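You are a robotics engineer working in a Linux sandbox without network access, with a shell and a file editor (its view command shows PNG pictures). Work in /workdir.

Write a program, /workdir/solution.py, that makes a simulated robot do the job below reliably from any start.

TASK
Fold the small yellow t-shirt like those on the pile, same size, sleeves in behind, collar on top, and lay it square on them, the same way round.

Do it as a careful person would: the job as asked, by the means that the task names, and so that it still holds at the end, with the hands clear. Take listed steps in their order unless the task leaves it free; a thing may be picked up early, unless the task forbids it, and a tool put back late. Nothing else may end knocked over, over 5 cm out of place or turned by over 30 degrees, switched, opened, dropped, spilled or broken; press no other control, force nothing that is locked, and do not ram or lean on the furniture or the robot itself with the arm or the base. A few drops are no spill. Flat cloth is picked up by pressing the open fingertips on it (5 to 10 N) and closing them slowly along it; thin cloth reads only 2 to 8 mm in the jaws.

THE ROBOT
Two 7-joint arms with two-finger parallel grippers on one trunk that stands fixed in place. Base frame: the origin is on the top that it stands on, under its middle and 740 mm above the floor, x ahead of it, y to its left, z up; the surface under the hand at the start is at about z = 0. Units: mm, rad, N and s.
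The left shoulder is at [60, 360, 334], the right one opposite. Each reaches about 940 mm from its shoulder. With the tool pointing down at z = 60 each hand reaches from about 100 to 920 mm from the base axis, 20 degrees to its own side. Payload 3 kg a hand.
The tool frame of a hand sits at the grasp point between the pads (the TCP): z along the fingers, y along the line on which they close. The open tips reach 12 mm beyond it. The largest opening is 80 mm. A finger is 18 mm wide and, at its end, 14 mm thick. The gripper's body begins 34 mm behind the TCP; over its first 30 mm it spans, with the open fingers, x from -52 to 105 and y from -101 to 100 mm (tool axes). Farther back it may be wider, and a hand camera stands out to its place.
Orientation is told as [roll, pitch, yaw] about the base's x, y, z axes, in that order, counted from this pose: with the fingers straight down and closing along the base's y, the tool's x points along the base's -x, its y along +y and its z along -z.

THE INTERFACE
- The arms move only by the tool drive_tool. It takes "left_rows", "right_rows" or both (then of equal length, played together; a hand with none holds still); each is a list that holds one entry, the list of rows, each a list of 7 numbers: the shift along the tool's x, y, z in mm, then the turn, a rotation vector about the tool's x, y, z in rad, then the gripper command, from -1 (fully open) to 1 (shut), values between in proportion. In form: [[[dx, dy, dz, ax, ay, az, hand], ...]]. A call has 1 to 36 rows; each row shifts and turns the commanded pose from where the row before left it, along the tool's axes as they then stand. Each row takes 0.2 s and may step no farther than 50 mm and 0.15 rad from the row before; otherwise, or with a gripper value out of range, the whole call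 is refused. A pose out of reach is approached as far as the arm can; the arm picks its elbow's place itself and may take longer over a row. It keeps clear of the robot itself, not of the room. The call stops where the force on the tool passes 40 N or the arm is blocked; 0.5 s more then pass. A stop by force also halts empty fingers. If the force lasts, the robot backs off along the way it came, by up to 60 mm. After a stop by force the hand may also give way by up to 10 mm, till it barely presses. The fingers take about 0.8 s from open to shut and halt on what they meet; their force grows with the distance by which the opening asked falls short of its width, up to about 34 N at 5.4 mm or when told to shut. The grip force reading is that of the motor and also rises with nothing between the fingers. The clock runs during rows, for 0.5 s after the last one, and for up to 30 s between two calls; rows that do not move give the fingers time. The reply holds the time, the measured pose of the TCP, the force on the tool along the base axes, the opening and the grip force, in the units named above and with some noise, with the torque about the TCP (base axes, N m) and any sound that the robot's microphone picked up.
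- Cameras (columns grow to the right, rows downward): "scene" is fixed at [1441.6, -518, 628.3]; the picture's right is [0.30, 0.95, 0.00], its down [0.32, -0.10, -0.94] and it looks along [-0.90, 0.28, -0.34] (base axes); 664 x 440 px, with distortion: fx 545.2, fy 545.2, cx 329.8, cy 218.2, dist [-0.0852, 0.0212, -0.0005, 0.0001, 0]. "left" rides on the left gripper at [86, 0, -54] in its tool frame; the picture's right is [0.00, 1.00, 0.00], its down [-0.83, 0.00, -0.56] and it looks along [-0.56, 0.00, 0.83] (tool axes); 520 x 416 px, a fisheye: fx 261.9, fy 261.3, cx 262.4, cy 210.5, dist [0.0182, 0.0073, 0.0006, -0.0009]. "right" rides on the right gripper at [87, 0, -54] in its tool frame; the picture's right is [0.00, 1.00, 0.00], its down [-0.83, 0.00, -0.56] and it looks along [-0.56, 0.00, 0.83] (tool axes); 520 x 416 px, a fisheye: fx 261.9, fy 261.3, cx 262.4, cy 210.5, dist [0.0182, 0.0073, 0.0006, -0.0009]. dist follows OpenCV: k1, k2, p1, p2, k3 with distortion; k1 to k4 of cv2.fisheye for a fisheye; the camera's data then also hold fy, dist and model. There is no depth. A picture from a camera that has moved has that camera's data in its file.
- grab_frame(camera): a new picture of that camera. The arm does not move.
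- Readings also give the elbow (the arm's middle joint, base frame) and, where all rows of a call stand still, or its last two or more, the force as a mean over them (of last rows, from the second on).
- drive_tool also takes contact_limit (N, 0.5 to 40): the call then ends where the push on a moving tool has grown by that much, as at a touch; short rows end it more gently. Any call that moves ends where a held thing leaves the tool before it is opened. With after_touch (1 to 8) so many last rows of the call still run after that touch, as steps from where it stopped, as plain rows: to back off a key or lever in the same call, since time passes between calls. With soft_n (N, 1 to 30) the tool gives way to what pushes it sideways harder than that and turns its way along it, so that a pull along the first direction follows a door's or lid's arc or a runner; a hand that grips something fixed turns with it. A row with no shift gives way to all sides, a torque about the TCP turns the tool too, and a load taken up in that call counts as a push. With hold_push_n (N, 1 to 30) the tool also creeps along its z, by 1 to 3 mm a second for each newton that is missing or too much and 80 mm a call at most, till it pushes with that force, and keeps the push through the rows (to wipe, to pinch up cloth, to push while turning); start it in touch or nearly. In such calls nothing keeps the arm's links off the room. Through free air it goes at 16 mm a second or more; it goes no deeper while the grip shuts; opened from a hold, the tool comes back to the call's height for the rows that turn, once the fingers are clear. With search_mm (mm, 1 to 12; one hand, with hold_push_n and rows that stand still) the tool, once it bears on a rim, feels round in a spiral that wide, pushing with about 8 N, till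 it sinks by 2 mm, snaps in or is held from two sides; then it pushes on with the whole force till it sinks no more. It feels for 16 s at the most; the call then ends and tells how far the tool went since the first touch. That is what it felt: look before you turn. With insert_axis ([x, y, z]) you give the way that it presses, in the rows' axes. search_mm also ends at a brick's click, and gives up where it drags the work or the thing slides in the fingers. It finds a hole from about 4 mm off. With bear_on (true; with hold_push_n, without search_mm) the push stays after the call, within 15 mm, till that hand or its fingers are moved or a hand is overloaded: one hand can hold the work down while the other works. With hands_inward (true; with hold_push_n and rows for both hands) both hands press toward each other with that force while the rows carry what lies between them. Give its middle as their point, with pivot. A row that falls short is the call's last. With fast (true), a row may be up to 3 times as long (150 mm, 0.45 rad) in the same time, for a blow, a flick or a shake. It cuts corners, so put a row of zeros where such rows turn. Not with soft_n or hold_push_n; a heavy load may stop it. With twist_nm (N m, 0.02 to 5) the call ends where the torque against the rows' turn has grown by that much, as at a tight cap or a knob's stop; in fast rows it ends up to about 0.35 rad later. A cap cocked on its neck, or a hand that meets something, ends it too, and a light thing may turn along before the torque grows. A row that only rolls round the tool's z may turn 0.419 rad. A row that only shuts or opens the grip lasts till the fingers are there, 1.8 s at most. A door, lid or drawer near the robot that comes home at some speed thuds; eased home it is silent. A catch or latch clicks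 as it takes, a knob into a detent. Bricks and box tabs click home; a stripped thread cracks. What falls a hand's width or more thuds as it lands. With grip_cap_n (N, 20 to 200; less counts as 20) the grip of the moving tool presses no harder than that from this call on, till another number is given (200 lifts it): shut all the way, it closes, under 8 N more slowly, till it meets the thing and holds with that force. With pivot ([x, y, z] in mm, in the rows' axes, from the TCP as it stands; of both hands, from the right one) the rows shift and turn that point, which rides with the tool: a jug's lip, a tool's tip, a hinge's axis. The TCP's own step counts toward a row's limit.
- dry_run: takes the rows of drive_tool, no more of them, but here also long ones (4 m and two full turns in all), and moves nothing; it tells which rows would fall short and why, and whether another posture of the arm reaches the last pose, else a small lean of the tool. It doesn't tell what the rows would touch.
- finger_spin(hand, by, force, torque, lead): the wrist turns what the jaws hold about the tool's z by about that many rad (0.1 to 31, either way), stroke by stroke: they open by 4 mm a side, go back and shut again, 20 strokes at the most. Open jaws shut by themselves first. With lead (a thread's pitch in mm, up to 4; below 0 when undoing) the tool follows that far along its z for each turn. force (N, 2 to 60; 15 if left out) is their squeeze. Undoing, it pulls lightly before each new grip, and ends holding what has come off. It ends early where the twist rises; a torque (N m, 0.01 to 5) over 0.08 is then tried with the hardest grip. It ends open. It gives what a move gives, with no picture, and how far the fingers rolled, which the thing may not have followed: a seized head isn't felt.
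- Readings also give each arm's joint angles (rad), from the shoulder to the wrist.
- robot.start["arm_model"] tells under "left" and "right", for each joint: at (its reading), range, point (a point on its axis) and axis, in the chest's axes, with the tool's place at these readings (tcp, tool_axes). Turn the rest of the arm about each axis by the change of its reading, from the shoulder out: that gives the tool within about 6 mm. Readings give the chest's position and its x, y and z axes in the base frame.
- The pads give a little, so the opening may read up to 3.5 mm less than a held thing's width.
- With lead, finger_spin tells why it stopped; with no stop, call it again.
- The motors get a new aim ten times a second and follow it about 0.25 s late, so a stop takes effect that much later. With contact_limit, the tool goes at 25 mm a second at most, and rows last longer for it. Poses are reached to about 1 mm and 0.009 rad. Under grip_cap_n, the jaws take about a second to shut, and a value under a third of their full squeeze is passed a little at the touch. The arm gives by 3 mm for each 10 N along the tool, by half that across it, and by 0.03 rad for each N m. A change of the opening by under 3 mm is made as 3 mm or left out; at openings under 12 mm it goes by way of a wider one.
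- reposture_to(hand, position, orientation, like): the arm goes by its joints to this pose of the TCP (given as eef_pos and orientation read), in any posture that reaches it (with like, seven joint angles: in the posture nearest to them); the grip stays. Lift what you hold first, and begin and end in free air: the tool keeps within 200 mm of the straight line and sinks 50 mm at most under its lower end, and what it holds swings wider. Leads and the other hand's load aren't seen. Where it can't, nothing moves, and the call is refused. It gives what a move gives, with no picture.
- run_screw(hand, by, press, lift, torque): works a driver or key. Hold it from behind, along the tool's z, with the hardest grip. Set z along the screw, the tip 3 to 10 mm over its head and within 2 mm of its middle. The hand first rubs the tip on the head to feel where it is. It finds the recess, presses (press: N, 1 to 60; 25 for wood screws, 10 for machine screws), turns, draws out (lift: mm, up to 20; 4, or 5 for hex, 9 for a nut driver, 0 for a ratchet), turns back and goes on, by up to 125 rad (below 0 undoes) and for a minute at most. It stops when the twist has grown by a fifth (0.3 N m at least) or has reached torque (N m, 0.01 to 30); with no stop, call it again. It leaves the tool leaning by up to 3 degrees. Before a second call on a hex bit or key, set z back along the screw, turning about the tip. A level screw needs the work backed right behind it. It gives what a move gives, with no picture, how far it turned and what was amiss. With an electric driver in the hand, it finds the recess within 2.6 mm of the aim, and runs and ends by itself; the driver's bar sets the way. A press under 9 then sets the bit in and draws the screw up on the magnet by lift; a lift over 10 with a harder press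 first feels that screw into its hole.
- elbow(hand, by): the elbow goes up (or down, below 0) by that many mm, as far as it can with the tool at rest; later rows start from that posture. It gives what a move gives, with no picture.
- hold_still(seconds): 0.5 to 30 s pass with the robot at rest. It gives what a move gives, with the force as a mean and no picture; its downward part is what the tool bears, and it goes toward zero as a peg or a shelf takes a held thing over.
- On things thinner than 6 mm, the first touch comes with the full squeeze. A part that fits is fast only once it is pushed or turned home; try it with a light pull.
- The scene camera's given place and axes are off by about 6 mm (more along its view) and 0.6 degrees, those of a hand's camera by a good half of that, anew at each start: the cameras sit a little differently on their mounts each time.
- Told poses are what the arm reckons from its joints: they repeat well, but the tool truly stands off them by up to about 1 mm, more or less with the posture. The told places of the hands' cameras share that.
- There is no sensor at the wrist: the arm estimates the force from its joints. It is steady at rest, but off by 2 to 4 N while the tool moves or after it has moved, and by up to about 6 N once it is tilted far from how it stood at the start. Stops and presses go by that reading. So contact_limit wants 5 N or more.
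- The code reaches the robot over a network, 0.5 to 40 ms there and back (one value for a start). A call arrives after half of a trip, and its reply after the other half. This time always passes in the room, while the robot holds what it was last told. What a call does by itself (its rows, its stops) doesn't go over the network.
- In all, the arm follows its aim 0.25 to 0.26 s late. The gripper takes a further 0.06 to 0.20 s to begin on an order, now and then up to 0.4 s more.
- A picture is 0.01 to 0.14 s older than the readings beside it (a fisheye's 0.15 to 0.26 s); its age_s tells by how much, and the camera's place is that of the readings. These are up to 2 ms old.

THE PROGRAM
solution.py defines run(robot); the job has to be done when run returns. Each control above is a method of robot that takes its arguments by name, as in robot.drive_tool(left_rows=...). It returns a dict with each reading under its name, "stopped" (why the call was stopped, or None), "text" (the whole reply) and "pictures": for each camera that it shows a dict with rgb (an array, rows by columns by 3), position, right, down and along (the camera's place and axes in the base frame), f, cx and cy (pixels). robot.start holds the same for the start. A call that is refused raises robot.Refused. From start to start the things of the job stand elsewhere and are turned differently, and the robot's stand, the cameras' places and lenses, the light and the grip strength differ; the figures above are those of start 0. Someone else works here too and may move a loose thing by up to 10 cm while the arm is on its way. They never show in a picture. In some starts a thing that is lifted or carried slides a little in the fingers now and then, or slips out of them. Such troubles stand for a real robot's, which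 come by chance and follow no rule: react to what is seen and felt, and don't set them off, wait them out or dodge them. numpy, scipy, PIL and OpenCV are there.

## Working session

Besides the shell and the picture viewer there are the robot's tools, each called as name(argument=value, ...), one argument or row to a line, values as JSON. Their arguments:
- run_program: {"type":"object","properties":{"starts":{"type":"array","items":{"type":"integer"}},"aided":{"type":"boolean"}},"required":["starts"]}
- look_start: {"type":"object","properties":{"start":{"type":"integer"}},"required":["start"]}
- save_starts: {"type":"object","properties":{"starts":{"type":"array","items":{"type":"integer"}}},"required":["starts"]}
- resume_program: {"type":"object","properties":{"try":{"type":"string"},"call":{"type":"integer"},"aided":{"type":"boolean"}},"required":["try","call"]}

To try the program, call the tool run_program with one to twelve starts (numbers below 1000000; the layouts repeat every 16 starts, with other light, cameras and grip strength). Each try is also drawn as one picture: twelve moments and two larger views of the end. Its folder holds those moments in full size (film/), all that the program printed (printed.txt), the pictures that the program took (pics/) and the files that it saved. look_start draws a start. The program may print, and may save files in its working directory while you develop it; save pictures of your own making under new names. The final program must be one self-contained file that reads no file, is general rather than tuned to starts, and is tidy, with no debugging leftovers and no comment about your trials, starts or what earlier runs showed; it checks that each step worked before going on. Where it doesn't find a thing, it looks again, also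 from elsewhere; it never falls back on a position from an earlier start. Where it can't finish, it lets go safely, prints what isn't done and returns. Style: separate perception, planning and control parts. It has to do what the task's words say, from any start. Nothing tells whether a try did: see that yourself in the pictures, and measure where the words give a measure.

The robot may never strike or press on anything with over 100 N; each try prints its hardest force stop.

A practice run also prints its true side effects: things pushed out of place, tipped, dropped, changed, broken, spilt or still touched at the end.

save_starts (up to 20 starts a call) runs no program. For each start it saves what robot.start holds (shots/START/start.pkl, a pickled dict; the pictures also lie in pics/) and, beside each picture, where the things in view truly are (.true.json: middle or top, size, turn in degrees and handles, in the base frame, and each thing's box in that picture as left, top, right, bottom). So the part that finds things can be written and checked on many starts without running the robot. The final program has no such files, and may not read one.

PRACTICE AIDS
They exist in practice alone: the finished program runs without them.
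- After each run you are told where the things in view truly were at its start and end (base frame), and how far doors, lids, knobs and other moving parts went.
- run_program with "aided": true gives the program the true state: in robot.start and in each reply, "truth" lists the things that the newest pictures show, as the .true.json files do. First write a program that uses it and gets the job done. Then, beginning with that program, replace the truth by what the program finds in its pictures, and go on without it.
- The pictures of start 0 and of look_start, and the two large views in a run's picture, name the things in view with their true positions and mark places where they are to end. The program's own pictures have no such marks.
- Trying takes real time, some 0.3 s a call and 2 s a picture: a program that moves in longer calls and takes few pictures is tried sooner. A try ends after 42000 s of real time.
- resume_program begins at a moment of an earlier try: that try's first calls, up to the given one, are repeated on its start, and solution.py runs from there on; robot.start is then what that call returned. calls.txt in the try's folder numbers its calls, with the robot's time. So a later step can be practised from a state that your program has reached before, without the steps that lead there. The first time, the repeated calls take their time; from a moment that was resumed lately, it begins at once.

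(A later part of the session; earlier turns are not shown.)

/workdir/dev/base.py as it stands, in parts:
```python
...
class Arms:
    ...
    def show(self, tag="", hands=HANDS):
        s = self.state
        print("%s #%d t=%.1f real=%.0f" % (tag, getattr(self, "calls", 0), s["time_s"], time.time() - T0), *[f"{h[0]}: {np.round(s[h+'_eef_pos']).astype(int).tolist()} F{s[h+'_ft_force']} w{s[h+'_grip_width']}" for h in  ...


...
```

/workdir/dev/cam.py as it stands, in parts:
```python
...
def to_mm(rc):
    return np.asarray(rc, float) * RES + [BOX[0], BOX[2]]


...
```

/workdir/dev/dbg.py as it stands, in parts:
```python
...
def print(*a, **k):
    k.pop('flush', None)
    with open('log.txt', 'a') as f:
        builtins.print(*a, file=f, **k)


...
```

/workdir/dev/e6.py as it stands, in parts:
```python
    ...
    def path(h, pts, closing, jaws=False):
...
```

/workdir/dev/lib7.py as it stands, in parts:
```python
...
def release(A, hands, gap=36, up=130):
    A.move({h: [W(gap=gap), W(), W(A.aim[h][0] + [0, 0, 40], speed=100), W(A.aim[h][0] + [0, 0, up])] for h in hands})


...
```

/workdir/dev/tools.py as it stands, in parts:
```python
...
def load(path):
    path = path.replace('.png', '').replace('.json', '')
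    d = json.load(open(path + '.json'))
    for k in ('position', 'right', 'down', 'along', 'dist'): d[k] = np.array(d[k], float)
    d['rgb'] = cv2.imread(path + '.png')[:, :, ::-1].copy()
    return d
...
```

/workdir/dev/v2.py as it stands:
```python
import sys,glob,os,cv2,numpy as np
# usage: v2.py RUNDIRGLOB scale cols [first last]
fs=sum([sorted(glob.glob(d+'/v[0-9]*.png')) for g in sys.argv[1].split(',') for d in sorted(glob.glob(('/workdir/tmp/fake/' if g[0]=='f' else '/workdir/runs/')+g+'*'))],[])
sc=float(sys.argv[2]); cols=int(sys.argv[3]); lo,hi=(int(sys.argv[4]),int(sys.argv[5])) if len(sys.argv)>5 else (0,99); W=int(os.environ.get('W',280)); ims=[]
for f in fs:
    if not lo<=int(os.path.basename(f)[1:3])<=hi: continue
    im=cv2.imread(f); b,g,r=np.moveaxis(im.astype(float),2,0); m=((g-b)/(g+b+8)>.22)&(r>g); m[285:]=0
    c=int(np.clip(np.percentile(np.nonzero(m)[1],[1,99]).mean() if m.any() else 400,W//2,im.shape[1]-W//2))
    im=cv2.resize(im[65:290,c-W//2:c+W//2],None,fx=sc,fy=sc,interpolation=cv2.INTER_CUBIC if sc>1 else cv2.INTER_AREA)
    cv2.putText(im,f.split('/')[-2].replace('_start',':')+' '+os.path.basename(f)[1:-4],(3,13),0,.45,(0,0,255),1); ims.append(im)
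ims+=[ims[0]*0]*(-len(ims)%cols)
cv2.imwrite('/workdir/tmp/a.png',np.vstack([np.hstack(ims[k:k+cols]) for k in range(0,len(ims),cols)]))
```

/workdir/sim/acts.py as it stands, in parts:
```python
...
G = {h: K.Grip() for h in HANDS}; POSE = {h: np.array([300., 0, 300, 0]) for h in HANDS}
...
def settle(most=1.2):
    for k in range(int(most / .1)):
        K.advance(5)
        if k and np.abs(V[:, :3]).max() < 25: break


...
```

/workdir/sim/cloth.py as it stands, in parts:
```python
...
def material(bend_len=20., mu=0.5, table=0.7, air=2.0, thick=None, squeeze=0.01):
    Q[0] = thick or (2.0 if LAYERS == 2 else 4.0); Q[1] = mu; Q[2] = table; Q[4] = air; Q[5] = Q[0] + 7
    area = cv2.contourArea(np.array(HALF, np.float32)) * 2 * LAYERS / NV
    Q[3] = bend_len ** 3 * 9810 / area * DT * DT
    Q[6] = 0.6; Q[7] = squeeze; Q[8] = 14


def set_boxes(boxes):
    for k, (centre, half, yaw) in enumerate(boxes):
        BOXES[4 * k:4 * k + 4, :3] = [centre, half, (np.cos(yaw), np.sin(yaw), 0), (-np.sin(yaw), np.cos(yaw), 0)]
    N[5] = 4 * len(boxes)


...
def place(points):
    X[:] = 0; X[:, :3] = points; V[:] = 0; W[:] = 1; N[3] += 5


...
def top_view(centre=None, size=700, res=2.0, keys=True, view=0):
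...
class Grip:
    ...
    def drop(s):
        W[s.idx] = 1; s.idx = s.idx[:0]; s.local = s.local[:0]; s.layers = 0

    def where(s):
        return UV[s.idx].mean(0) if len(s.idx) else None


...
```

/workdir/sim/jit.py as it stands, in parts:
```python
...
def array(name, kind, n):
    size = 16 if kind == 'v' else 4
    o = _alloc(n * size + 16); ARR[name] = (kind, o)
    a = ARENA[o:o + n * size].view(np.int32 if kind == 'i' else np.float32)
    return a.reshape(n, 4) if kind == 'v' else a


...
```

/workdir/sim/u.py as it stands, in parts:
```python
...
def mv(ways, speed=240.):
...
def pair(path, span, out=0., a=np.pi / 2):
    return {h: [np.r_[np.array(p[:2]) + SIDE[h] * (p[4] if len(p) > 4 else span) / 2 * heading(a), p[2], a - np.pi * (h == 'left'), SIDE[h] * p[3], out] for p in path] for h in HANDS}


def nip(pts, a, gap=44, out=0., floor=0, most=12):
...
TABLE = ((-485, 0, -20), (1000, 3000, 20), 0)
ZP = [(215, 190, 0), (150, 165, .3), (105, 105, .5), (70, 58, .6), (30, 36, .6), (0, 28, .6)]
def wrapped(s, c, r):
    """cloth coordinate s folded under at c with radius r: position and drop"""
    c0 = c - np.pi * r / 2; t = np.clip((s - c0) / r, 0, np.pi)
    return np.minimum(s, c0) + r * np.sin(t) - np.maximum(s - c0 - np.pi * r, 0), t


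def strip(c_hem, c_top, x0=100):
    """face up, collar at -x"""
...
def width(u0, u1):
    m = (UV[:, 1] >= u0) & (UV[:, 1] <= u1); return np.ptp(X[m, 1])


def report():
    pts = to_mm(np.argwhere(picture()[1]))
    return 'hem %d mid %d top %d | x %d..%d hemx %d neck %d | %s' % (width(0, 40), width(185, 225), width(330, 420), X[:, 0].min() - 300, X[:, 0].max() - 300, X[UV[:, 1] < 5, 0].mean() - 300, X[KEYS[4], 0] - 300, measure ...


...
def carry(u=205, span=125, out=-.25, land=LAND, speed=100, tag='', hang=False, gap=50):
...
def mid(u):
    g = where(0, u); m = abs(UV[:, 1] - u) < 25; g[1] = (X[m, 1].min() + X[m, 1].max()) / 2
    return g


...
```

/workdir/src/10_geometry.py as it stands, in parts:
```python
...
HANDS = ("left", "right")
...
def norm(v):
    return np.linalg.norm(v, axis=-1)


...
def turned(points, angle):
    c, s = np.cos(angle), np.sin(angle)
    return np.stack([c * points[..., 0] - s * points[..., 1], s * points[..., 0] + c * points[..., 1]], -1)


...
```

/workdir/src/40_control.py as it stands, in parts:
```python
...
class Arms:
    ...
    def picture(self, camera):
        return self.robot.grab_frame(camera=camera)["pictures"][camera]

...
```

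View /workdir/tmp/a.png

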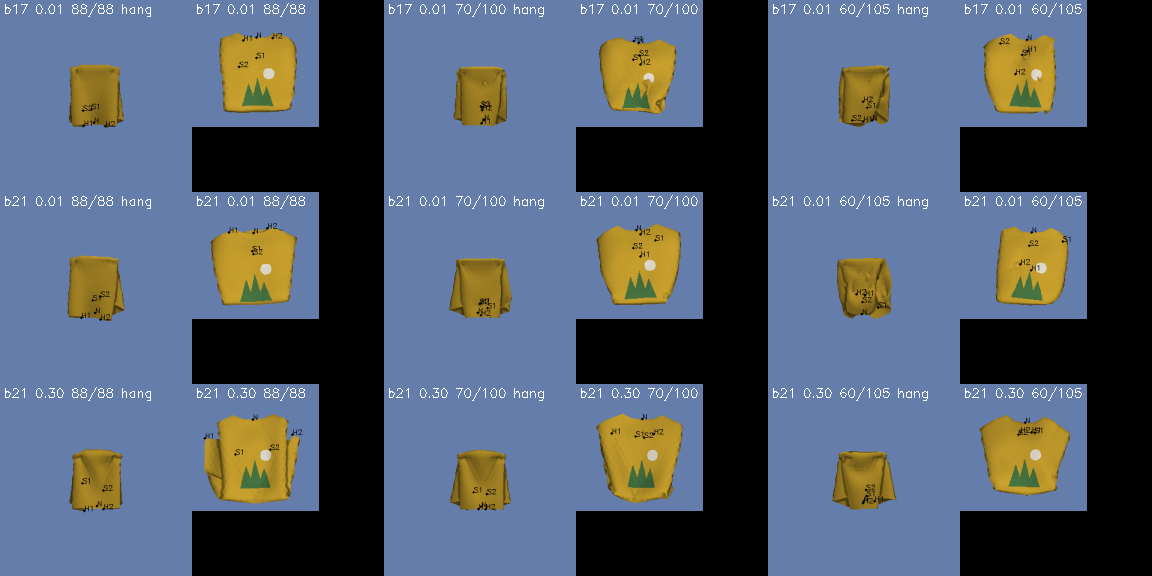

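```bash
cd /workdir/sim; cat >> u.py <<'EOF'


def turn_all(a):
    x = X[:, :3].astype(float); c = (x.min(0) + x.max(0))[:2] / 2; x[:, :2] = turned(x[:, :2] - c, a) + [300, 0]; X[:, :3] = x; V[:] = 0


def half(uc=192):
    """face up, collar at -y, hem folded under"""
    v, u = UV.T; p, t = wrapped(420 - u, 420 - uc, 6.); off = K.SIDE * K.Q[0] / 2
    K.place(np.column_stack([270 - v, -(110 - p - off * np.sin(t)), 16 - 6 * (1 - np.cos(t)) + off * np.cos(t)]))
    for g in G.values(): g.drop()
    K.set_boxes([TABLE]); settle()


def zpass(pts, zp=ZP, out=0., tag='Z'):
    pts = sorted(pts, key=lambda p: -p[1]); span = norm(pts[0] - pts[1]); y = (pts[0] + pts[1])[1] / 2
    nip(pts, np.pi / 2, 44, out)
    mv(pair([(pts[0][0], y, 100, 0), (430, y, 400, 0), (565, y, 370, 0), (565, y, 230, 0), (475 - zp[0][0], y, zp[0][1], 0)], span, out))
    mv(pair([(475 - a, y, z, t) for a, z, t in zp[1:]], span, out), 130); release(*HANDS)
    turn_all(-np.pi / 2); K.set_boxes([((0, 0, -500), (3000, 3000, 500), 0)]); print('%-28s' % tag, report()); SHOTS.append((K.top_view(None, 340, 1.6), tag))
EOF
cat > ../tmp/t.py <<'EOF'
import sys; sys.path.insert(0,'/workdir/sim')
from u import *
t0=time.time()
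for b,mu,sq in ((17,.6,.01),(21,.6,.01),(17,.6,.3),(21,.6,.3)):
    K.material(b,mu,.7,squeeze=sq); half(); zpass([where(-82,210),where(-82,368)]); carry(u=218,tag='b%d %.2f'%(b,sq),hang=True)
print(time.time()-t0); show(6,.7)
EOF
LAYERS=1 STEP=17 python3 ../tmp/t.py
```

```text
Z                            hem 146 mid 203 top 207 | x -104..104 hemx -56 neck -92 | 209x209 f0.84 z36
b17 0.01                     tips 38 hem 156 mid 179 top 206 | x -54..150 hemx -18 neck -34 | 193x211 f0.85 z77
Z                            hem 157 mid 205 top 196 | x -109..109 hemx -60 neck -89 | 208x214 f0.86 z31
b21 0.01                     tips 34 hem 137 mid 202 top 210 | x -56..149 hemx -11 neck -20 | 201x209 f0.82 z74
Z                            hem 185 mid 186 top 211 | x -112..112 hemx -70 neck -96 | 207x223 f0.87 z45
b17 0.30                     tips 42 hem 187 mid 231 top 223 | x -63..157 hemx -19 neck -45 | 212x239 f0.85 z81
Z                            hem 181 mid 192 top 205 | x -113..113 hemx -70 neck -98 | 204x224 f0.89 z39
b21 0.30                     tips 52 hem 170 mid 226 top 211 | x -70..147 hemx -18 neck -55 | 215x224 f0.86 z84
24.52911639213562
```

View /workdir/tmp/a.png

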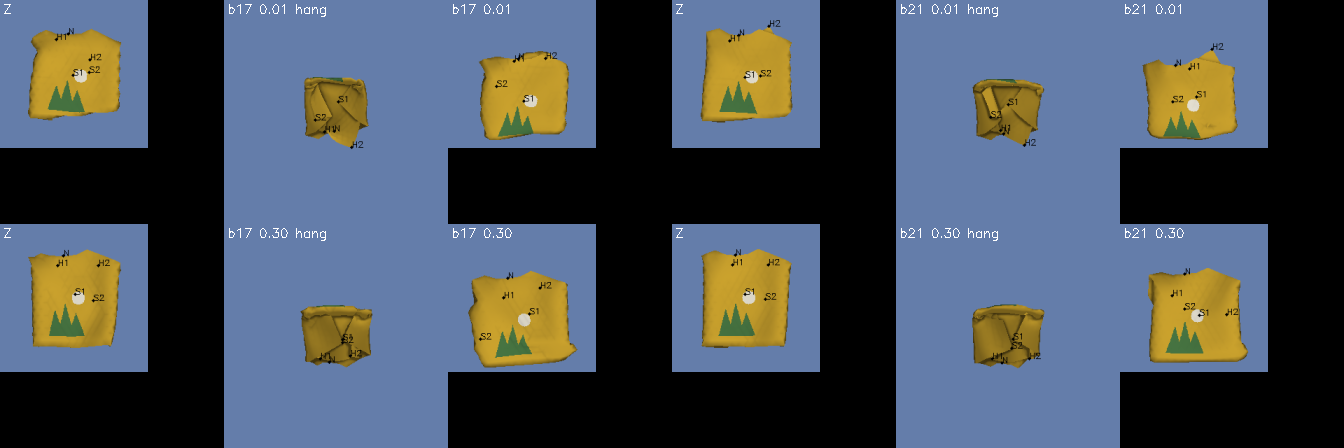

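```bash
cd /workdir/sim; cat > scan.py <<'EOF'
import sys, json; sys.path.insert(0,'/workdir/sim')
from u import *
def trial(p, tag=''):
    K.material(p['b'],p['mu'],.7,squeeze=p['sq']); strip(p['ch'],p['ct']); r=dict(w0=width(0,40),w1=width(185,225),w2=width(330,420))
    g=mid(p['u']); span=r['w1']-2*p['inset']; out=-.25; nip([g+[0,span/2],g-[0,span/2]],np.pi/2,p['gap'],out)
    mv(pair([(*g,60,0)],span,out),140); span+=p['dspan']; out+=p['dout']
    mv(pair([(*g,120,0),(*g,320,0)],span,out),140); t=p['tilt']; s0=p['s0']
    mv(pair([(300+s0,0,320,t)],span,out),200)
    K.set_boxes([((0,0,-500),(3000,3000,500),0),((300,0,0),(114,94,42),0)])
    a=np.linspace(0,np.pi/2,8); e=p['round']
    mv(pair([(300+s0+(88-s0)*np.sin(k)**e,0,74+(p['z0']-74)*abs(np.cos(k))**e,t+(.6-t)*k/a[-1]) for k in a],span,out),p['speed'])
    release(*HANDS); m=picture()[1]; pts=to_mm(np.argwhere(m))
    r.update(hem=width(0,60),mid=width(185,225),top=width(330,420),fill=m.sum()*4/np.prod(np.ptp(pts,axis=0)+2),z=X[:,2].max(),L=np.ptp(pts[:,0]),W=np.ptp(pts[:,1]))
    SHOTS.append((K.top_view((300,0),340,1.6),tag)); return {k:float(v) for k,v in r.items()}
R=dict(b=(16,22),mu=(.4,.9),sq=(.1,.4),ch=(70,100),ct=(80,105),u=(185,215),inset=(15,42),gap=(30,60),dspan=(-15,8),dout=(-.3,.3),tilt=(0,.8),s0=(-160,-95),z0=(210,270),round=(1,2.4),speed=(70,200))
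if __name__=='__main__':
    rng=np.random.default_rng(int(sys.argv[1])); t0=time.time()
    while time.time()-t0<float(sys.argv[2]):
        p={k:float(rng.uniform(*v)) for k,v in R.items()}; print(json.dumps([p,trial(p)]),flush=True)
EOF
export LAYERS=1 STEP=17; python3 scan.py 1 420 > ../tmp/s1.txt & python3 scan.py 2 420 > ../tmp/s2.txt; wait
cat > ../tmp/reg.py <<'EOF'
import json,sys,numpy as np
D=[json.loads(l) for f in sys.argv[1:] for l in open(f)]; ks=list(D[0][0]); P=np.array([[d[0][k] for k in ks] for d in D]); Z=(P-P.mean(0))/np.ptp(P,axis=0); print(len(D))
print('%6s %7s %5s'%('','mean','res'),*['%6s'%k for k in ks])
for o in D[0][1]:
    y=np.array([d[1][o] for d in D])*(100 if o=='fill' else 1); c=np.linalg.lstsq(np.c_[Z,np.ones(len(Z))],y,rcond=None)[0]
    print('%6s %7.1f %5.1f'%(o,c[-1],np.std(y-Z@c[:-1])),*['%6.1f'%v for v in c[:-1]])
EOF
python3 ../tmp/reg.py ../tmp/s1.txt ../tmp/s2.txt
```

```text
375
          mean   res      b     mu     sq     ch     ct      u  inset    gap  dspan   dout   tilt     s0     z0  round  speed
    w0   163.6   2.2   -2.4   -0.0   -0.9   54.6    3.8    0.5   -0.6   -0.3    0.2   -0.2   -0.6   -0.3   -0.0    0.2    1.1
    w1   163.7   0.9   -0.5   -0.2   -4.2   26.1   25.0   -0.2   -0.3   -0.2   -0.1   -0.0    0.1   -0.0    0.2    0.2    0.1
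    w2   178.1   2.6   -0.8   -0.0   -0.9    6.1   44.1   -0.5    0.9    0.5    0.9    0.4    0.0   -0.0   -0.2   -1.2    0.5
   hem   183.3  30.9   24.2   -5.4  -10.4   47.1    8.0    9.5  -35.6  -13.1    2.9   53.1   -8.5   -3.7   -3.8  -12.2    0.9
   mid   173.9   8.2    2.6   -3.5    1.1   30.9   26.2   -1.1   -7.2   -3.4    1.4    5.6    1.7   -0.9   -1.4    1.6   -0.8
   top   210.9  17.7    4.0    0.5   -7.4   21.5   43.5   -0.6  -22.1   -7.1    9.3   19.1    4.1   -1.0   11.6   -4.0   -0.5
  fill    81.6   3.2   -1.2   -0.9    0.6    2.3    1.3   -0.3    0.8   -0.9   -0.1   -1.2    0.6   -1.6   -2.3    2.0   -0.1
     z    93.3   7.1   -1.1    3.7   10.5   -4.9   -1.9   -2.1    4.4    3.7   -0.2   -5.8   -0.1    3.9    8.2   -6.4   -0.3
     L   218.8   8.8    7.3   -0.6   -5.0    1.2    3.1  -27.8   -2.3    4.7   -0.1    3.3   -4.4    2.9    7.9  -10.6    1.5
     W   219.7  18.3   15.9   -1.8   -6.9   32.3   30.8    2.2  -25.1   -7.3    5.4   26.6   -1.2    0.0    6.9   -7.6   -1.6
```

```bash
cd /workdir/sim; cat > ../tmp/t.py <<'EOF'
import sys; sys.path.insert(0,'/workdir/sim')
from scan import *
base=dict(ch=90,ct=92,u=197,inset=30,gap=50,dspan=0,dout=-.3,tilt=.5,s0=-130,z0=225,round=2.2,speed=110)
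for tag,v in (('a',{}),('wide',dict(ch=97,ct=97,inset=34)),('dout.15',dict(dout=-.15)),('dout.5',dict(dout=-.5))):
  for b,mu,sq in ((16,.5,.05),(18,.8,.1),(20,.5,.15),(17,.6,.3),(21,.8,.3),(23,.6,.1)):
    r=trial(dict(base,b=b,mu=mu,sq=sq,**v),tag); print(tag,{k:round(x,2) if x<1 else round(x) for k,x in r.items()})
show(6,.8)
EOF
LAYERS=1 STEP=17 python3 ../tmp/t.py
```

```text
a {'w0': 171, 'w1': 172, 'w2': 176, 'hem': 179, 'mid': 169, 'top': 208, 'fill': 0.84, 'z': 81, 'L': 216, 'W': 204}
a {'w0': 171, 'w1': 171, 'w2': 176, 'hem': 183, 'mid': 176, 'top': 180, 'fill': 0.86, 'z': 82, 'L': 220, 'W': 192}
a {'w0': 169, 'w1': 169, 'w2': 176, 'hem': 114, 'mid': 178, 'top': 192, 'fill': 0.87, 'z': 89, 'L': 214, 'W': 190}
a {'w0': 169, 'w1': 167, 'w2': 176, 'hem': 129, 'mid': 160, 'top': 218, 'fill': 0.79, 'z': 96, 'L': 212, 'W': 216}
a {'w0': 168, 'w1': 167, 'w2': 176, 'hem': 179, 'mid': 173, 'top': 193, 'fill': 0.8, 'z': 94, 'L': 216, 'W': 212}
a {'w0': 168, 'w1': 169, 'w2': 175, 'hem': 166, 'mid': 182, 'top': 195, 'fill': 0.86, 'z': 85, 'L': 216, 'W': 196}
wide {'w0': 187, 'w1': 181, 'w2': 190, 'hem': 213, 'mid': 204, 'top': 201, 'fill': 0.89, 'z': 72, 'L': 222, 'W': 218}
wide {'w0': 186, 'w1': 180, 'w2': 189, 'hem': 132, 'mid': 173, 'top': 188, 'fill': 0.8, 'z': 85, 'L': 214, 'W': 206}
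wide {'w0': 185, 'w1': 179, 'w2': 189, 'hem': 145, 'mid': 186, 'top': 191, 'fill': 0.84, 'z': 88, 'L': 216, 'W': 200}
wide {'w0': 187, 'w1': 178, 'w2': 190, 'hem': 136, 'mid': 189, 'top': 228, 'fill': 0.8, 'z': 92, 'L': 212, 'W': 226}
wide {'w0': 185, 'w1': 178, 'w2': 189, 'hem': 136, 'mid': 186, 'top': 194, 'fill': 0.87, 'z': 101, 'L': 214, 'W': 192}
wide {'w0': 184, 'w1': 180, 'w2': 188, 'hem': 247, 'mid': 203, 'top': 186, 'fill': 0.86, 'z': 82, 'L': 222, 'W': 248}
dout.15 {'w0': 171, 'w1': 172, 'w2': 176, 'hem': 168, 'mid': 173, 'top': 197, 'fill': 0.86, 'z': 77, 'L': 218, 'W': 196}
dout.15 {'w0': 171, 'w1': 171, 'w2': 176, 'hem': 157, 'mid': 172, 'top': 195, 'fill': 0.88, 'z': 84, 'L': 214, 'W': 194}
dout.15 {'w0': 169, 'w1': 169, 'w2': 176, 'hem': 144, 'mid': 180, 'top': 209, 'fill': 0.84, 'z': 85, 'L': 216, 'W': 208}
dout.15 {'w0': 169, 'w1': 167, 'w2': 176, 'hem': 141, 'mid': 165, 'top': 207, 'fill': 0.83, 'z': 94, 'L': 212, 'W': 204}
dout.15 {'w0': 168, 'w1': 167, 'w2': 176, 'hem': 160, 'mid': 176, 'top': 229, 'fill': 0.79, 'z': 89, 'L': 216, 'W': 226}
dout.15 {'w0': 168, 'w1': 169, 'w2': 175, 'hem': 172, 'mid': 173, 'top': 213, 'fill': 0.83, 'z': 84, 'L': 218, 'W': 212}
dout.5 {'w0': 171, 'w1': 172, 'w2': 176, 'hem': 156, 'mid': 172, 'top': 193, 'fill': 0.84, 'z': 80, 'L': 218, 'W': 196}
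dout.5 {'w0': 171, 'w1': 171, 'w2': 176, 'hem': 159, 'mid': 167, 'top': 194, 'fill': 0.87, 'z': 88, 'L': 216, 'W': 192}
dout.5 {'w0': 169, 'w1': 169, 'w2': 176, 'hem': 130, 'mid': 179, 'top': 202, 'fill': 0.85, 'z': 86, 'L': 214, 'W': 200}
dout.5 {'w0': 169, 'w1': 167, 'w2': 176, 'hem': 156, 'mid': 165, 'top': 199, 'fill': 0.81, 'z': 94, 'L': 214, 'W': 196}
dout.5 {'w0': 168, 'w1': 167, 'w2': 176, 'hem': 154, 'mid': 172, 'top': 183, 'fill': 0.87, 'z': 100, 'L': 214, 'W': 184}
dout.5 {'w0': 168, 'w1': 169, 'w2': 175, 'hem': 195, 'mid': 179, 'top': 193, 'fill': 0.79, 'z': 81, 'L': 224, 'W': 230}
```

View /workdir/tmp/a.png

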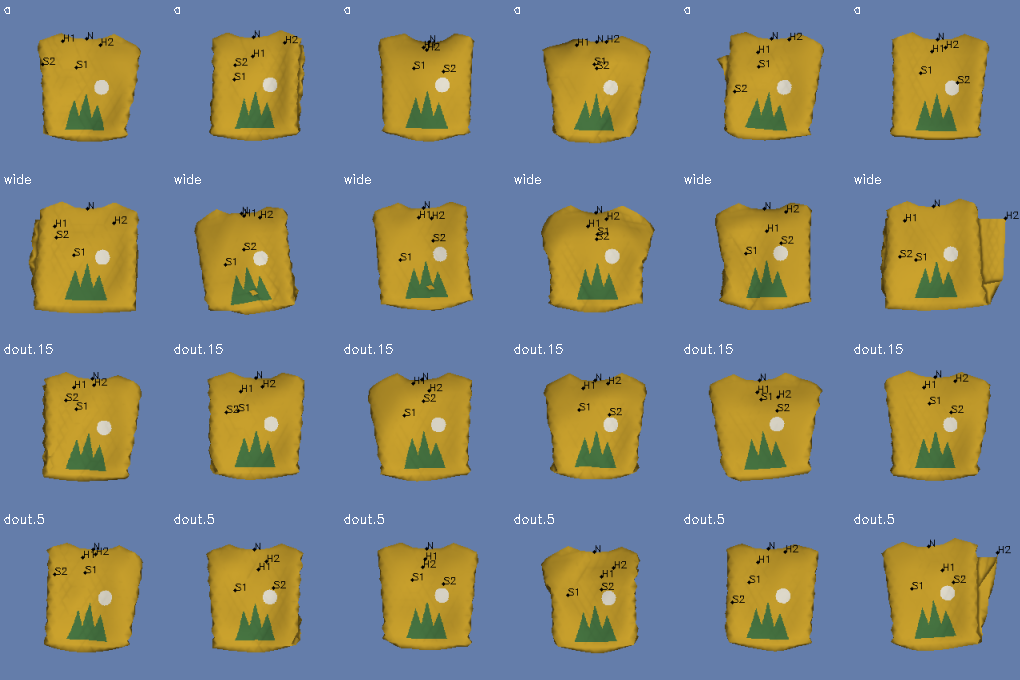

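```bash
cd /workdir; W=270 python3 dev/v2.py 016_start0,016_start12,016_start15,016_start2,016_start4,016_start8 .8 6 2 7; for s in 0 15 4 8; do echo == $s; grep -v truth runs/016_start$s/log.txt | grep -E "pinched|stretched|TROUBLE|!!|no grips" | cut -c1-130; done
```

```text
== 0
pinched span None #17 t=25.0 real=388 l: [402, -55, 14] F[-0.1, -0.6, 3.0] w0.0 r: [318, -237, 45] F[-0.2, 0.4, 0.5] w7.3
   !! #18 stopped in row 8 (left hand): the held thing left the tool; the commanded pose is now the measured one [412.4, -89.0, 27
TROUBLE a move fell short: stopped in row 8 (left hand): the held thing left the tool; the commanded pose is now the measured one
pinched span None #30 t=51.3 real=1128 l: [422, -285, 19] F[1.1, -0.1, 1.5] w5.6 r: [452, -481, 44] F[-0.8, -0.9, 0.5] w5.9
stretched 290 #35 t=57.2 real=1278 l: [427, -167, 479] F[2.2, -4.8, -0.7] w5.3 r: [427, -491, 479] F[-0.4, 4.1, 0.4] w5.9
pinched span None #44 t=78.3 real=1622 l: [215, -110, 15] F[0.4, -0.5, 1.7] w4.6 r: [409, -384, 16] F[0.1, -0.6, 5.4] w5.0
stretched 427 #49 t=84.6 real=1744 l: [429, -99, 480] F[0.8, -5.1, -0.8] w4.3 r: [429, -561, 479] F[-1.2, 4.3, 0.1] w5.0
pinched span None #58 t=102.7 real=1992 l: [214, -99, 18] F[0.8, -1.5, 2.9] w4.6 r: [406, -429, 15] F[0.7, 0.5, 3.8] w3.6
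stretched 393 #61 t=107.3 real=2092 l: [429, -107, 480] F[0.3, -8.9, -0.2] w4.6 r: [429, -553, 478] F[-1.3, 7.5, 0.1] w3.6
pinched span None #70 t=126.7 real=2311 l: [159, -127, 19] F[0.8, -1.3, 3.4] w5.0 r: [440, -194, 16] F[-0.5, 0.2, 3.8] w3.6
stretched 305 #73 t=131.9 real=2405 l: [430, -156, 480] F[-0.3, -7.4, 0.1] w4.6 r: [430, -505, 479] F[-1.0, 6.3, 0.4] w3.3
== 15
pinched span None #17 t=24.4 real=326 l: [358, 274, 20] F[0.5, 3.2, 8.9] w0.0 r: [331, 78, 44] F[-0.6, -1.1, 0.2] w2.1
stretched 370 #18 t=27.6 real=414 l: [428, 196, 480] F[-0.6, 2.3, 0.2] w0.0 r: [425, -193, 482] F[0.4, -0.8, -0.4] w2.1
pinched span None #27 t=47.5 real=895 l: [208, -222, 26] F[1.1, 0.4, 3.5] w7.3 r: [429, -240, 20] F[-0.7, 1.2, 4.3] w5.9
stretched 214 #29 t=52.0 real=1041 l: [429, 126, 479] F[0.8, -2.8, -0.5] w7.0 r: [429, -125, 479] F[0.7, 4.7, 0.1] w5.2
pinched span None #38 t=73.9 real=1441 l: [348, 95, 15] F[-0.6, 1.2, 3.8] w4.2 r: [321, -138, 15] F[0.3, -0.1, 6.6] w4.9
   !! #44 stopped in row 1 (right hand): the held thing left the tool; the commanded pose is now the measured one [429.6, 197.7, 4
TROUBLE a move fell short: stopped in row 1 (right hand): the held thing left the tool; the commanded pose is now the measured one
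pinched span None #56 t=98.8 real=1905 l: [398, 309, 16] F[2.6, 2.1, 8.1] w3.1 r: [382, 111, 44] F[-0.2, -0.4, -0.2] w4.5
stretched 419 #65 t=107.9 real=2040 l: [432, 227, 480] F[0.5, -1.8, -0.6] w2.8 r: [430, -224, 482] F[0.4, 5.2, -0.1] w4.5
   !! #73 stopped in row 7 (right hand): the force on the tool passed its limit at 63 N (the readings are from after the stop); th
pinched span None #74 t=127.1 real=2260 l: [399, 92, 15] F[0.2, 0.2, 2.8] w3.8 r: [239, -226, 17] F[-0.2, -1.0, 7.0] w4.5
stretched 383 #77 t=131.6 real=2340 l: [429, 209, 480] F[0.0, -3.0, 0.0] w3.8 r: [429, -210, 480] F[-0.5, 6.5, 0.1] w4.2
== 4
pinched span None #17 t=27.3 real=539 l: [267, 120, 21] F[0.3, -0.5, 4.0] w7.1 r: [351, -60, 44] F[0.9, -1.0, -1.7] w4.9
stretched 229 #20 t=31.8 real=733 l: [431, 133, 478] F[1.1, -4.1, 0.1] w6.8 r: [432, -130, 479] F[0.4, 3.4, -0.2] w4.7
   !! #29 stopped in row 2 (right hand): the force on the tool passed its limit at 50 N (the readings are from after the stop); th
pinched span None #29 t=50.4 real=1160 l: [243, 81, 18] F[-0.7, 1.6, 2.8] w4.2 r: [339, -180, 15] F[-0.2, -1.0, 10.1] w4.0
stretched 296 #32 t=55.0 real=1256 l: [429, 170, 479] F[0.1, -5.7, 0.1] w4.1 r: [430, -170, 479] F[0.1, 6.3, -0.8] w3.9
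pinched span None #45 t=79.6 real=1768 l: [217, 193, 19] F[0.8, 2.4, 7.1] w9.2 r: [288, -12, 25] F[0.6, -0.4, 5.2] w7.3
stretched 268 #49 t=85.3 real=1922 l: [430, 156, 480] F[0.2, -5.6, -1.3] w8.9 r: [428, -157, 479] F[0.7, 6.5, -1.3] w6.9
pinched span None #61 t=107.2 real=2346 l: [148, 129, 22] F[2.8, 1.9, 6.7] w9.3 r: [338, -40, 16] F[-0.4, -0.5, 4.4] w3.2
TROUBLE the arms cannot follow the way safely
TROUBLE the arms cannot follow the way safely
== 8
pinched span None #17 t=30.0 real=374 l: [414, -138, 21] F[-1.1, 0.2, 3.2] w6.4 r: [378, -336, 45] F[-0.1, -0.8, -2.0] w0.0
stretched 370 #18 t=33.1 real=471 l: [429, -134, 480] F[0.6, 0.2, -1.6] w4.0 r: [428, -524, 480] F[-1.1, -1.2, -0.9] w0.0
pinched span None #27 t=55.3 real=987 l: [253, -49, 15] F[0.5, -0.1, 2.6] w4.2 r: [476, -211, 16] F[1.2, -0.9, 4.3] w7.4
stretched 432 #34 t=64.6 real=1212 l: [429, -96, 481] F[1.4, -3.9, -0.9] w4.2 r: [430, -563, 480] F[-0.4, 3.3, -1.2] w7.0
   !! #43 stopped in row 2 (right hand): the force on the tool passed its limit at 54 N (the readings are from after the stop); th
pinched span None #43 t=83.3 real=1619 l: [163, -121, 15] F[0.3, -0.3, 0.9] w4.0 r: [167, -554, 18] F[2.7, -0.8, 1.8] w5.6
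stretched 428 #45 t=88.8 real=1767 l: [428, -98, 480] F[-0.3, -3.6, -1.0] w4.0 r: [429, -562, 478] F[0.8, 2.5, -1.3] w5.6
no grips
```

View /workdir/tmp/a.png

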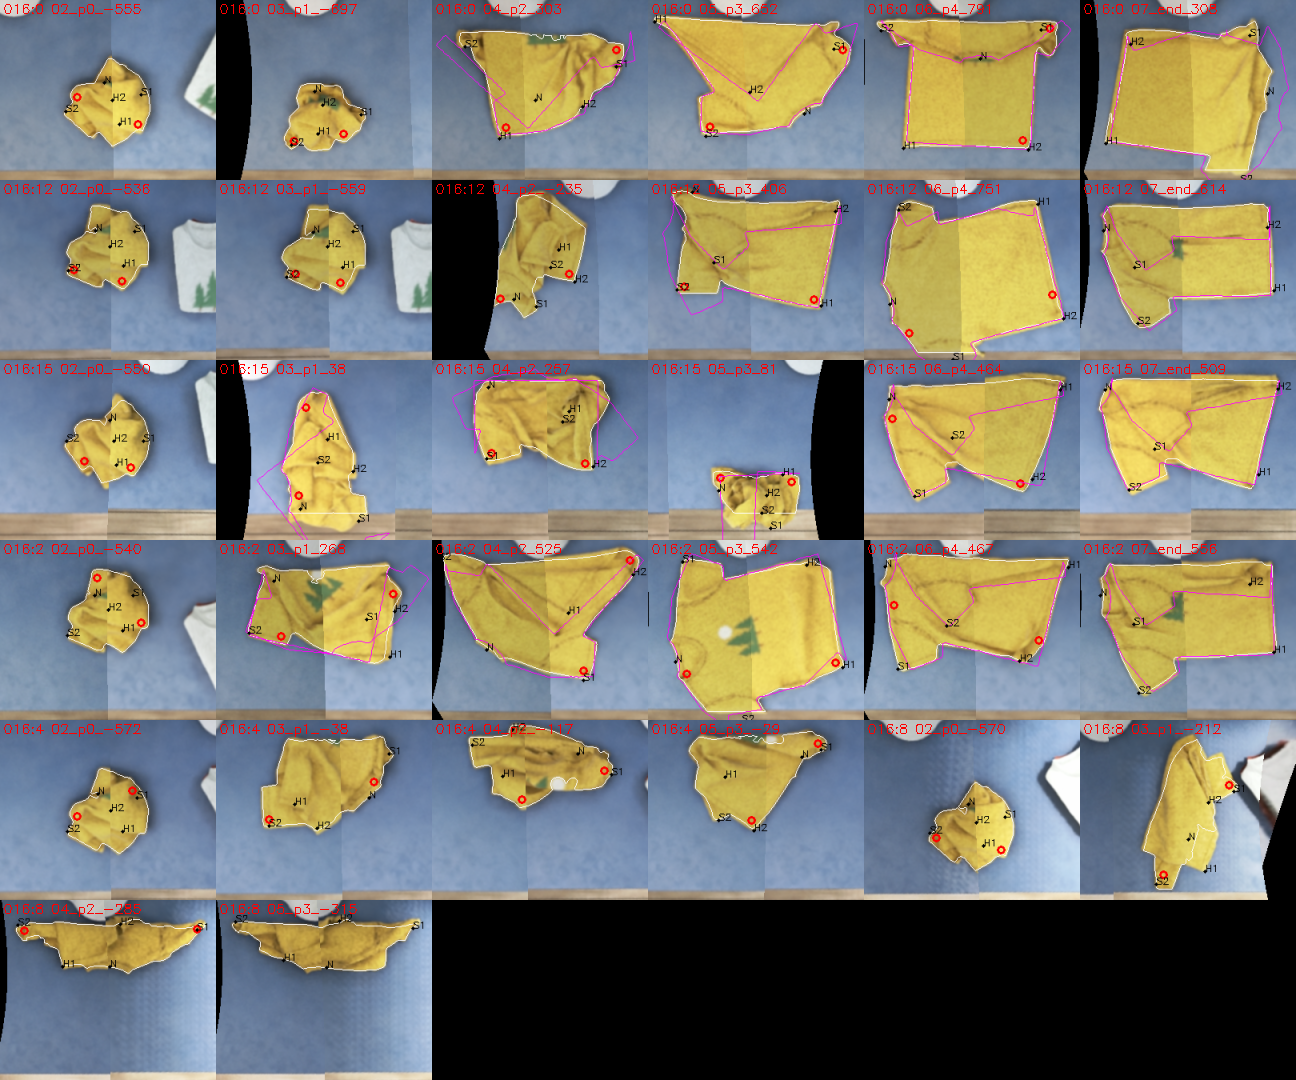

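```bash
cd /workdir; sed -n '86,93p' runs/022_start12/calls.txt | cut -c1-420; echo; sed -n '27,30p' runs/016_start4/calls.txt | cut -c1-420; echo; sed -n '71,74p' runs/016_start15/calls.txt | cut -c1-420; echo; grep -h "passed its limit" runs/*/log.txt runs/*/printed.txt | cut -c1-230; grep -c "pinched" runs/*/log.txt | awk -F: '{s+=$2} END {print s}'; ls start0 start0/pics shots/3/pics pics | head -40
```

```text
86 141.9 s grab_frame
87 145.1 s drive_tool
88 146.7 s drive_tool
89 148.2 s drive_tool
90 148.8 s drive_tool
91 150.7 s drive_tool
92 153.4 s drive_tool
93 157.2 s drive_tool

27 46.2 s drive_tool
28 48.2 s drive_tool
29 50.4 s drive_tool
30 53.5 s drive_tool

71 120.8 s drive_tool
72 122.8 s drive_tool
73 124.8 s drive_tool
74 127.1 s drive_tool

   !! #12 stopped in row 3 (left hand): the force on the tool passed its limit at 47 N (the readings are from after the stop); the [282.1, 128.4, 15.5] [329.5, -250.2, 70.4]
   !! #17 stopped in row 15 (right hand): the force on the tool passed its limit at 50 N (the readings are from after the stop); t [459.1, -143.1, 392.4] [464.7, -515.3, 388.3]
   !! #22 stopped in row 11 (right hand): the force on the tool passed its limit at 47 N (the readings are from after the stop) (h [456.6, -136.8, 382.9] [447.9, -281.6, 360.0]
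   !! #23 stopped in row 4 (right hand): the force on the tool passed its limit at 45 N (the readings are from after the stop) (ha [465.0, -122.5, 372.3] [453.9, -282.7, 355.3]
   !! #15 stopped in row 30 (left hand): the force on the tool passed its limit at 49 N (the readings are from after the stop) (ha [350.6, -414.5, 186.3] [359.7, -549.8, 167.2]
   !! #16 stopped in row 2 (right hand): the force on the tool passed its limit at 47 N (the readings are from after the stop) (ha [350.6, -419.3, 178.9] [358.7, -551.9, 165.6]
   !! #43 stopped in row 26 (right hand): the force on the tool passed its limit at 61 N (the readings are from after the stop) (h [487.2, -453.8, 161.6] [472.0, -501.5, 150.6]
   !! #48 stopped in row 3 (left hand): the force on the tool passed its limit at 41 N (the readings are from after the stop) (han [491.5, -442.5, 155.9] [474.3, -505.6, 113.1]
   !! #50 stopped in row 3 (left hand): the force on the tool passed its limit at 50 N (the readings are from after the stop) (han [487.3, -448.0, 179.0] [469.3, -499.0, 157.0]
   !! #51 stopped in row 3 (left hand): the force on the tool passed its limit at 64 N (the readings are from after the stop) (han [483.9, -450.2, 211.1] [463.2, -499.2, 189.4]
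   !! #62 stopped in row 26 (right hand): the force on the tool passed its limit at 46 N (the readings are from after the stop) (h [496.1, -453.5, 167.5] [480.3, -501.3, 149.1]
   !! #26 stopped in row 6 (right hand): the force on the tool passed its limit at 40 N (the readings are from after the stop); th [466.3, -120.5, 396.7] [480.6, -51.1, 14.6]
   !! #17 stopped in row 18 (right hand): the force on the tool passed its limit at 49 N (the readings are from after the stop); t [452.4, -176.1, 365.6] [450.0, -518.7, 366.2]
   !! #33 stopped in row 7 (left hand): the force on the tool passed its limit at 40 N (the readings are from after the stop); the [344.2, 40.3, 12.9] [306.0, -154.6, 44.1]
   !! #34 stopped in row 2 (left hand): the force on the tool passed its limit at 40 N (the readings are from after the stop); the [344.4, 40.3, 13.0] [306.0, -154.6, 44.1]
   !! #73 stopped in row 7 (right hand): the force on the tool passed its limit at 63 N (the readings are from after the stop); th [398.6, 92.4, 15.2] [238.1, -226.4, 16.9]
   !! #75 stopped in row 2 (right hand): the force on the tool passed its limit at 53 N (the readings are from after the stop); th [340.1, -180.6, 15.1] [252.2, -544.6, 18.2]
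   !! #29 stopped in row 2 (right hand): the force on the tool passed its limit at 50 N (the readings are from after the stop); th [242.9, 80.8, 17.6] [338.8, -179.7, 14.8]
   !! #43 stopped in row 2 (right hand): the force on the tool passed its limit at 54 N (the readings are from after the stop); th [162.9, -121.0, 15.4] [167.4, -553.5, 17.7]
   !! #5 stopped in row 1 (right hand): the force on the tool passed its limit at 48 N (the readings are from after the stop); th [311.7, -134.3, 15.3] [331.4, -495.0, 17.2]
TROUBLE a move fell short: stopped in row 1 (right hand): the force on the tool passed its limit at 48 N (the readings are from after the stop); the commanded pose is now the measured one
   !! #6 stopped in row 1 (right hand): the force on the tool passed its limit at 49 N (the readings are from after the stop); th [311.4, -133.3, 15.6] [331.1, -496.6, 16.7]
   !! t=16.0 right off 8 stopped in row 2 (right hand): the force on the tool passed its limit at 46 N (the readings are from after the stop); the commanded pose is now the measured one [ 251.9 -360.5   47.6] elbow [191.3, -512.9,
   !! t=16.9 right off 38 stopped in row 2 (right hand): the force on the tool passed its limit at 53 N (the readings are from after the stop); the commanded pose is now the measured one [ 237.3 -360.9   47.2] elbow [181.2, -509.0
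   !! t=18.2 right off 56 stopped in row 4 (right hand): the force on the tool passed its limit at 42 N (the readings are from after the stop); the commanded pose is now the measured one [ 222.5 -301.    46. ] elbow [226.0, -457.0
30
pics:

shots/3/pics:
000_left.json
000_left.png
000_left.true.json
000_right.json
000_right.png
000_right.true.json
000_scene.json
000_scene.png
000_scene.true.json

start0:
pics

start0/pics:
000_left.json
000_left.png
000_right.json
000_right.png
000_scene.json
000_scene.png
```

```bash
cd /workdir; cat tmp/pt.py tmp/pw.py dev/off.py; python3 - <<'EOF'
import pickle,json,numpy as np
for s in range(16):
    d=pickle.load(open(f'/workdir/shots/{s}/start.pkl','rb')); T=json.load(open(f'/workdir/shots/{s}/pics/000_scene.true.json'))['things']
    print(s,np.round(d['left_eef_pos']),np.round(d['left_orientation'],1),np.round(d['right_eef_pos']),np.round(d['pictures']['scene']['position']),[ (t['centre'][:2],t.get('yaw')) for t in T])
EOF
```

```text
import sys; ARGS=sys.argv; sys.argv=['x','0']
src=open('/workdir/sim/try.py').read(); exec(src[:src.index("sid = int(sys.argv[1])")])
os.chdir('/workdir/tmp'); Fake.tick=lambda s,p,g: None; say=lambda *a: None
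F=Fake(0,0); room=Room(); room.table=Table(514,-780,700); A=Arms(F,room); H=Handling(A); N='gap trunk ground limit stretch wall miss q3 q5'.split()
def report(ways,level=0,do=True):
    rows,s=A.plan(ways,level=level)
    S=np.array([[A.chains[h].strains(r.joints[None],r.pos,o,room)[1][0] for r,o in zip(rows[h],rows[OTHER[h]])] for h in HANDS]); j,i,k=np.unravel_index(S.argmax(),S.shape)
    c=min(clearance(A.chains,a.joints,b.joints) for a,b in zip(*rows.values()))
    if do: A.move(ways,level=level,most=99)
    return '%s%-4s@%2d/%2d %.1f c%-3d'%('lr'[j],N[k][:4],i,len(S[0]),s,c[0])
def setpile(k):
    p=PILES[k]; room.pile=Pile(np.array(p[:2],float),np.radians(p[2]-90),229,189,42); room.table.front=465 if k in (6,15) else 514; return room.pile
leans=lambda: ' '.join('%s%s'%(h[0],np.round(A.aim[h].lean*[SIDE[h],1],1)) for h in HANDS)
exec(open('/workdir/tmp/pt.py').read())
for k in sorted(PILES,key=lambda k:PILES[k][1]):
    pile=setpile(k); turn=pile.angle+np.pi/2; span=134; out=[]
    for h in HANDS: A.travel(h,H.look_ways((370,-285))[h][0]['pos'],LAY_YAW[h],.1)
    g=np.array([room.table.front-125,-275.]); a=np.pi
    out.append(report(pair([(g,200,a,0),(g,40,a,0),(g,20,a,0)],span+10),1))
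    out.append(report(pair([(g+[0,40],320,a,0),(np.array([390,-40.]),330,np.pi/2,0.2),(pile.place(20),340,turn,.6)],span)))
    for h in HANDS: A.straighten(h)
    out.append(report(pair([(pile.place(-100),290,turn,.8),(pile.place(-95),255,turn,.8)],span,120))+leans())
    out.append(report(pair([(pile.place(s),z,turn,.7) for s,z in ((-50,215),(0,170),(55,118),(90,85),(108,74))],span,100))+leans())
    builtins.print('%2d'%k,PILES[k],' | '.join(out),flush=True)
exec(open('/workdir/dev/tools.py').read()); ld=load; sh=sheet
for f in sorted(glob.glob('/workdir/src/[1-3]*.py')): exec(open(f).read())
def looks(run):
    """pairs of hand pictures taken one after the other"""
    fs=[f for f in sorted(glob.glob(run+'/pics/*_left.png')) if not os.path.basename(f).startswith('000')]; out=[]
    for f in fs:
        n=int(os.path.basename(f)[:3]); g=run+'/pics/%03d_right.png'%(n+1)
        if os.path.exists(g): out.append((n,[ld(f),ld(g)]))
    return out
0 [654.  24. 261.] [0. 0. 0.] [ 438. -510.  325.] [1442. -518.  628.] [([346.0, -113.0], None)]
1 [436. 511. 345.] [0. 0. 0.] [478.  88. 265.] [1013.  398.  414.] [([283.0, 193.0], None), ([324.0, 456.0], 86.0), ([314.0, 468.0], 83.0)]
2 [537. 159. 268.] [0. 0. 0.] [ 488. -226.  295.] [ 284. -756.  445.] [([268.0, 20.0], None), ([343.0, 318.0], 113.0), ([331.0, 321.0], 111.0)]
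3 [554. -77. 291.] [0. 0. 0.] [ 379. -537.  293.] [ 873. -842.  399.] [([318.0, -200.0], None), ([261.0, 118.0], 115.0)]
4 [553. 365. 262.] [0. 0. 0.] [ 568. -136.  314.] [1082.  -21.  419.] [([319.0, 73.0], None), ([291.0, 416.0], 117.0), ([279.0, 422.0], 115.0)]
5 [485.  12. 299.] [ 0.  0. -0.] [ 474. -464.  346.] [ 931. -525.  516.] [([286.0, -69.0], None), ([259.0, 178.0], 71.0), ([253.0, 187.0], 69.0)]
6 [357. 509. 344.] [0. 0. 0.] [564. 109. 266.] [934. 767. 361.] [([280.0, 208.0], None), ([299.0, 481.0], 85.0), ([289.0, 494.0], 82.0)]
7 [484. 174. 345.] [0. 0. 0.] [ 501. -222.  285.] [978. 174. 436.] [([229.0, -4.0], None), ([342.0, 236.0], 83.0), ([333.0, 251.0], 80.0)]
8 [556. -29. 301.] [0. 0. 0.] [ 374. -456.  333.] [1053.   -6.  313.] [([351.0, -195.0], None), ([258.0, 98.0], 123.0), ([246.0, 103.0], 121.0)]
9 [573. 246. 311.] [0. 0. 0.] [ 480. -299.  361.] [1111.  -75.  444.] [([344.0, 44.0], None), ([316.0, 295.0], 64.0), ([311.0, 302.0], 62.0)]
10 [549. 198. 284.] [0. 0. 0.] [ 610. -343.  347.] [1467. -170.  603.] [([269.0, 10.0], None), ([310.0, 245.0], 77.0), ([302.0, 257.0], 75.0)]
11 [437. 495. 362.] [ 0.  0. -0.] [555.  69. 331.] [ 813. -286.  469.] [([302.0, 200.0], None), ([349.0, 407.0], 86.0), ([339.0, 420.0], 83.0)]
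12 [620. 156. 271.] [-0.  0.  0.] [ 521. -205.  339.] [ 735. -694.  322.] [([258.0, 17.0], None), ([304.0, 263.0], 90.0), ([294.0, 272.0], 87.0)]
13 [488. 350. 294.] [ 0. -0. -0.] [590. -93. 341.] [1103.  -66.  356.] [([274.0, 73.0], None), ([333.0, 419.0], 66.0), ([328.0, 425.0], 64.0)]
14 [600. 186. 324.] [ 0.  0. -0.] [ 542. -272.  257.] [1075.   35.  529.] [([279.0, -28.0], None), ([313.0, 217.0], 83.0), ([304.0, 232.0], 81.0)]
15 [435. 502. 289.] [ 0.  0. -0.] [602.  30. 362.] [1106.  339.  509.] [([297.0, 238.0], None), ([238.0, 542.0], 98.0), ([224.0, 543.0], 95.0)]
```

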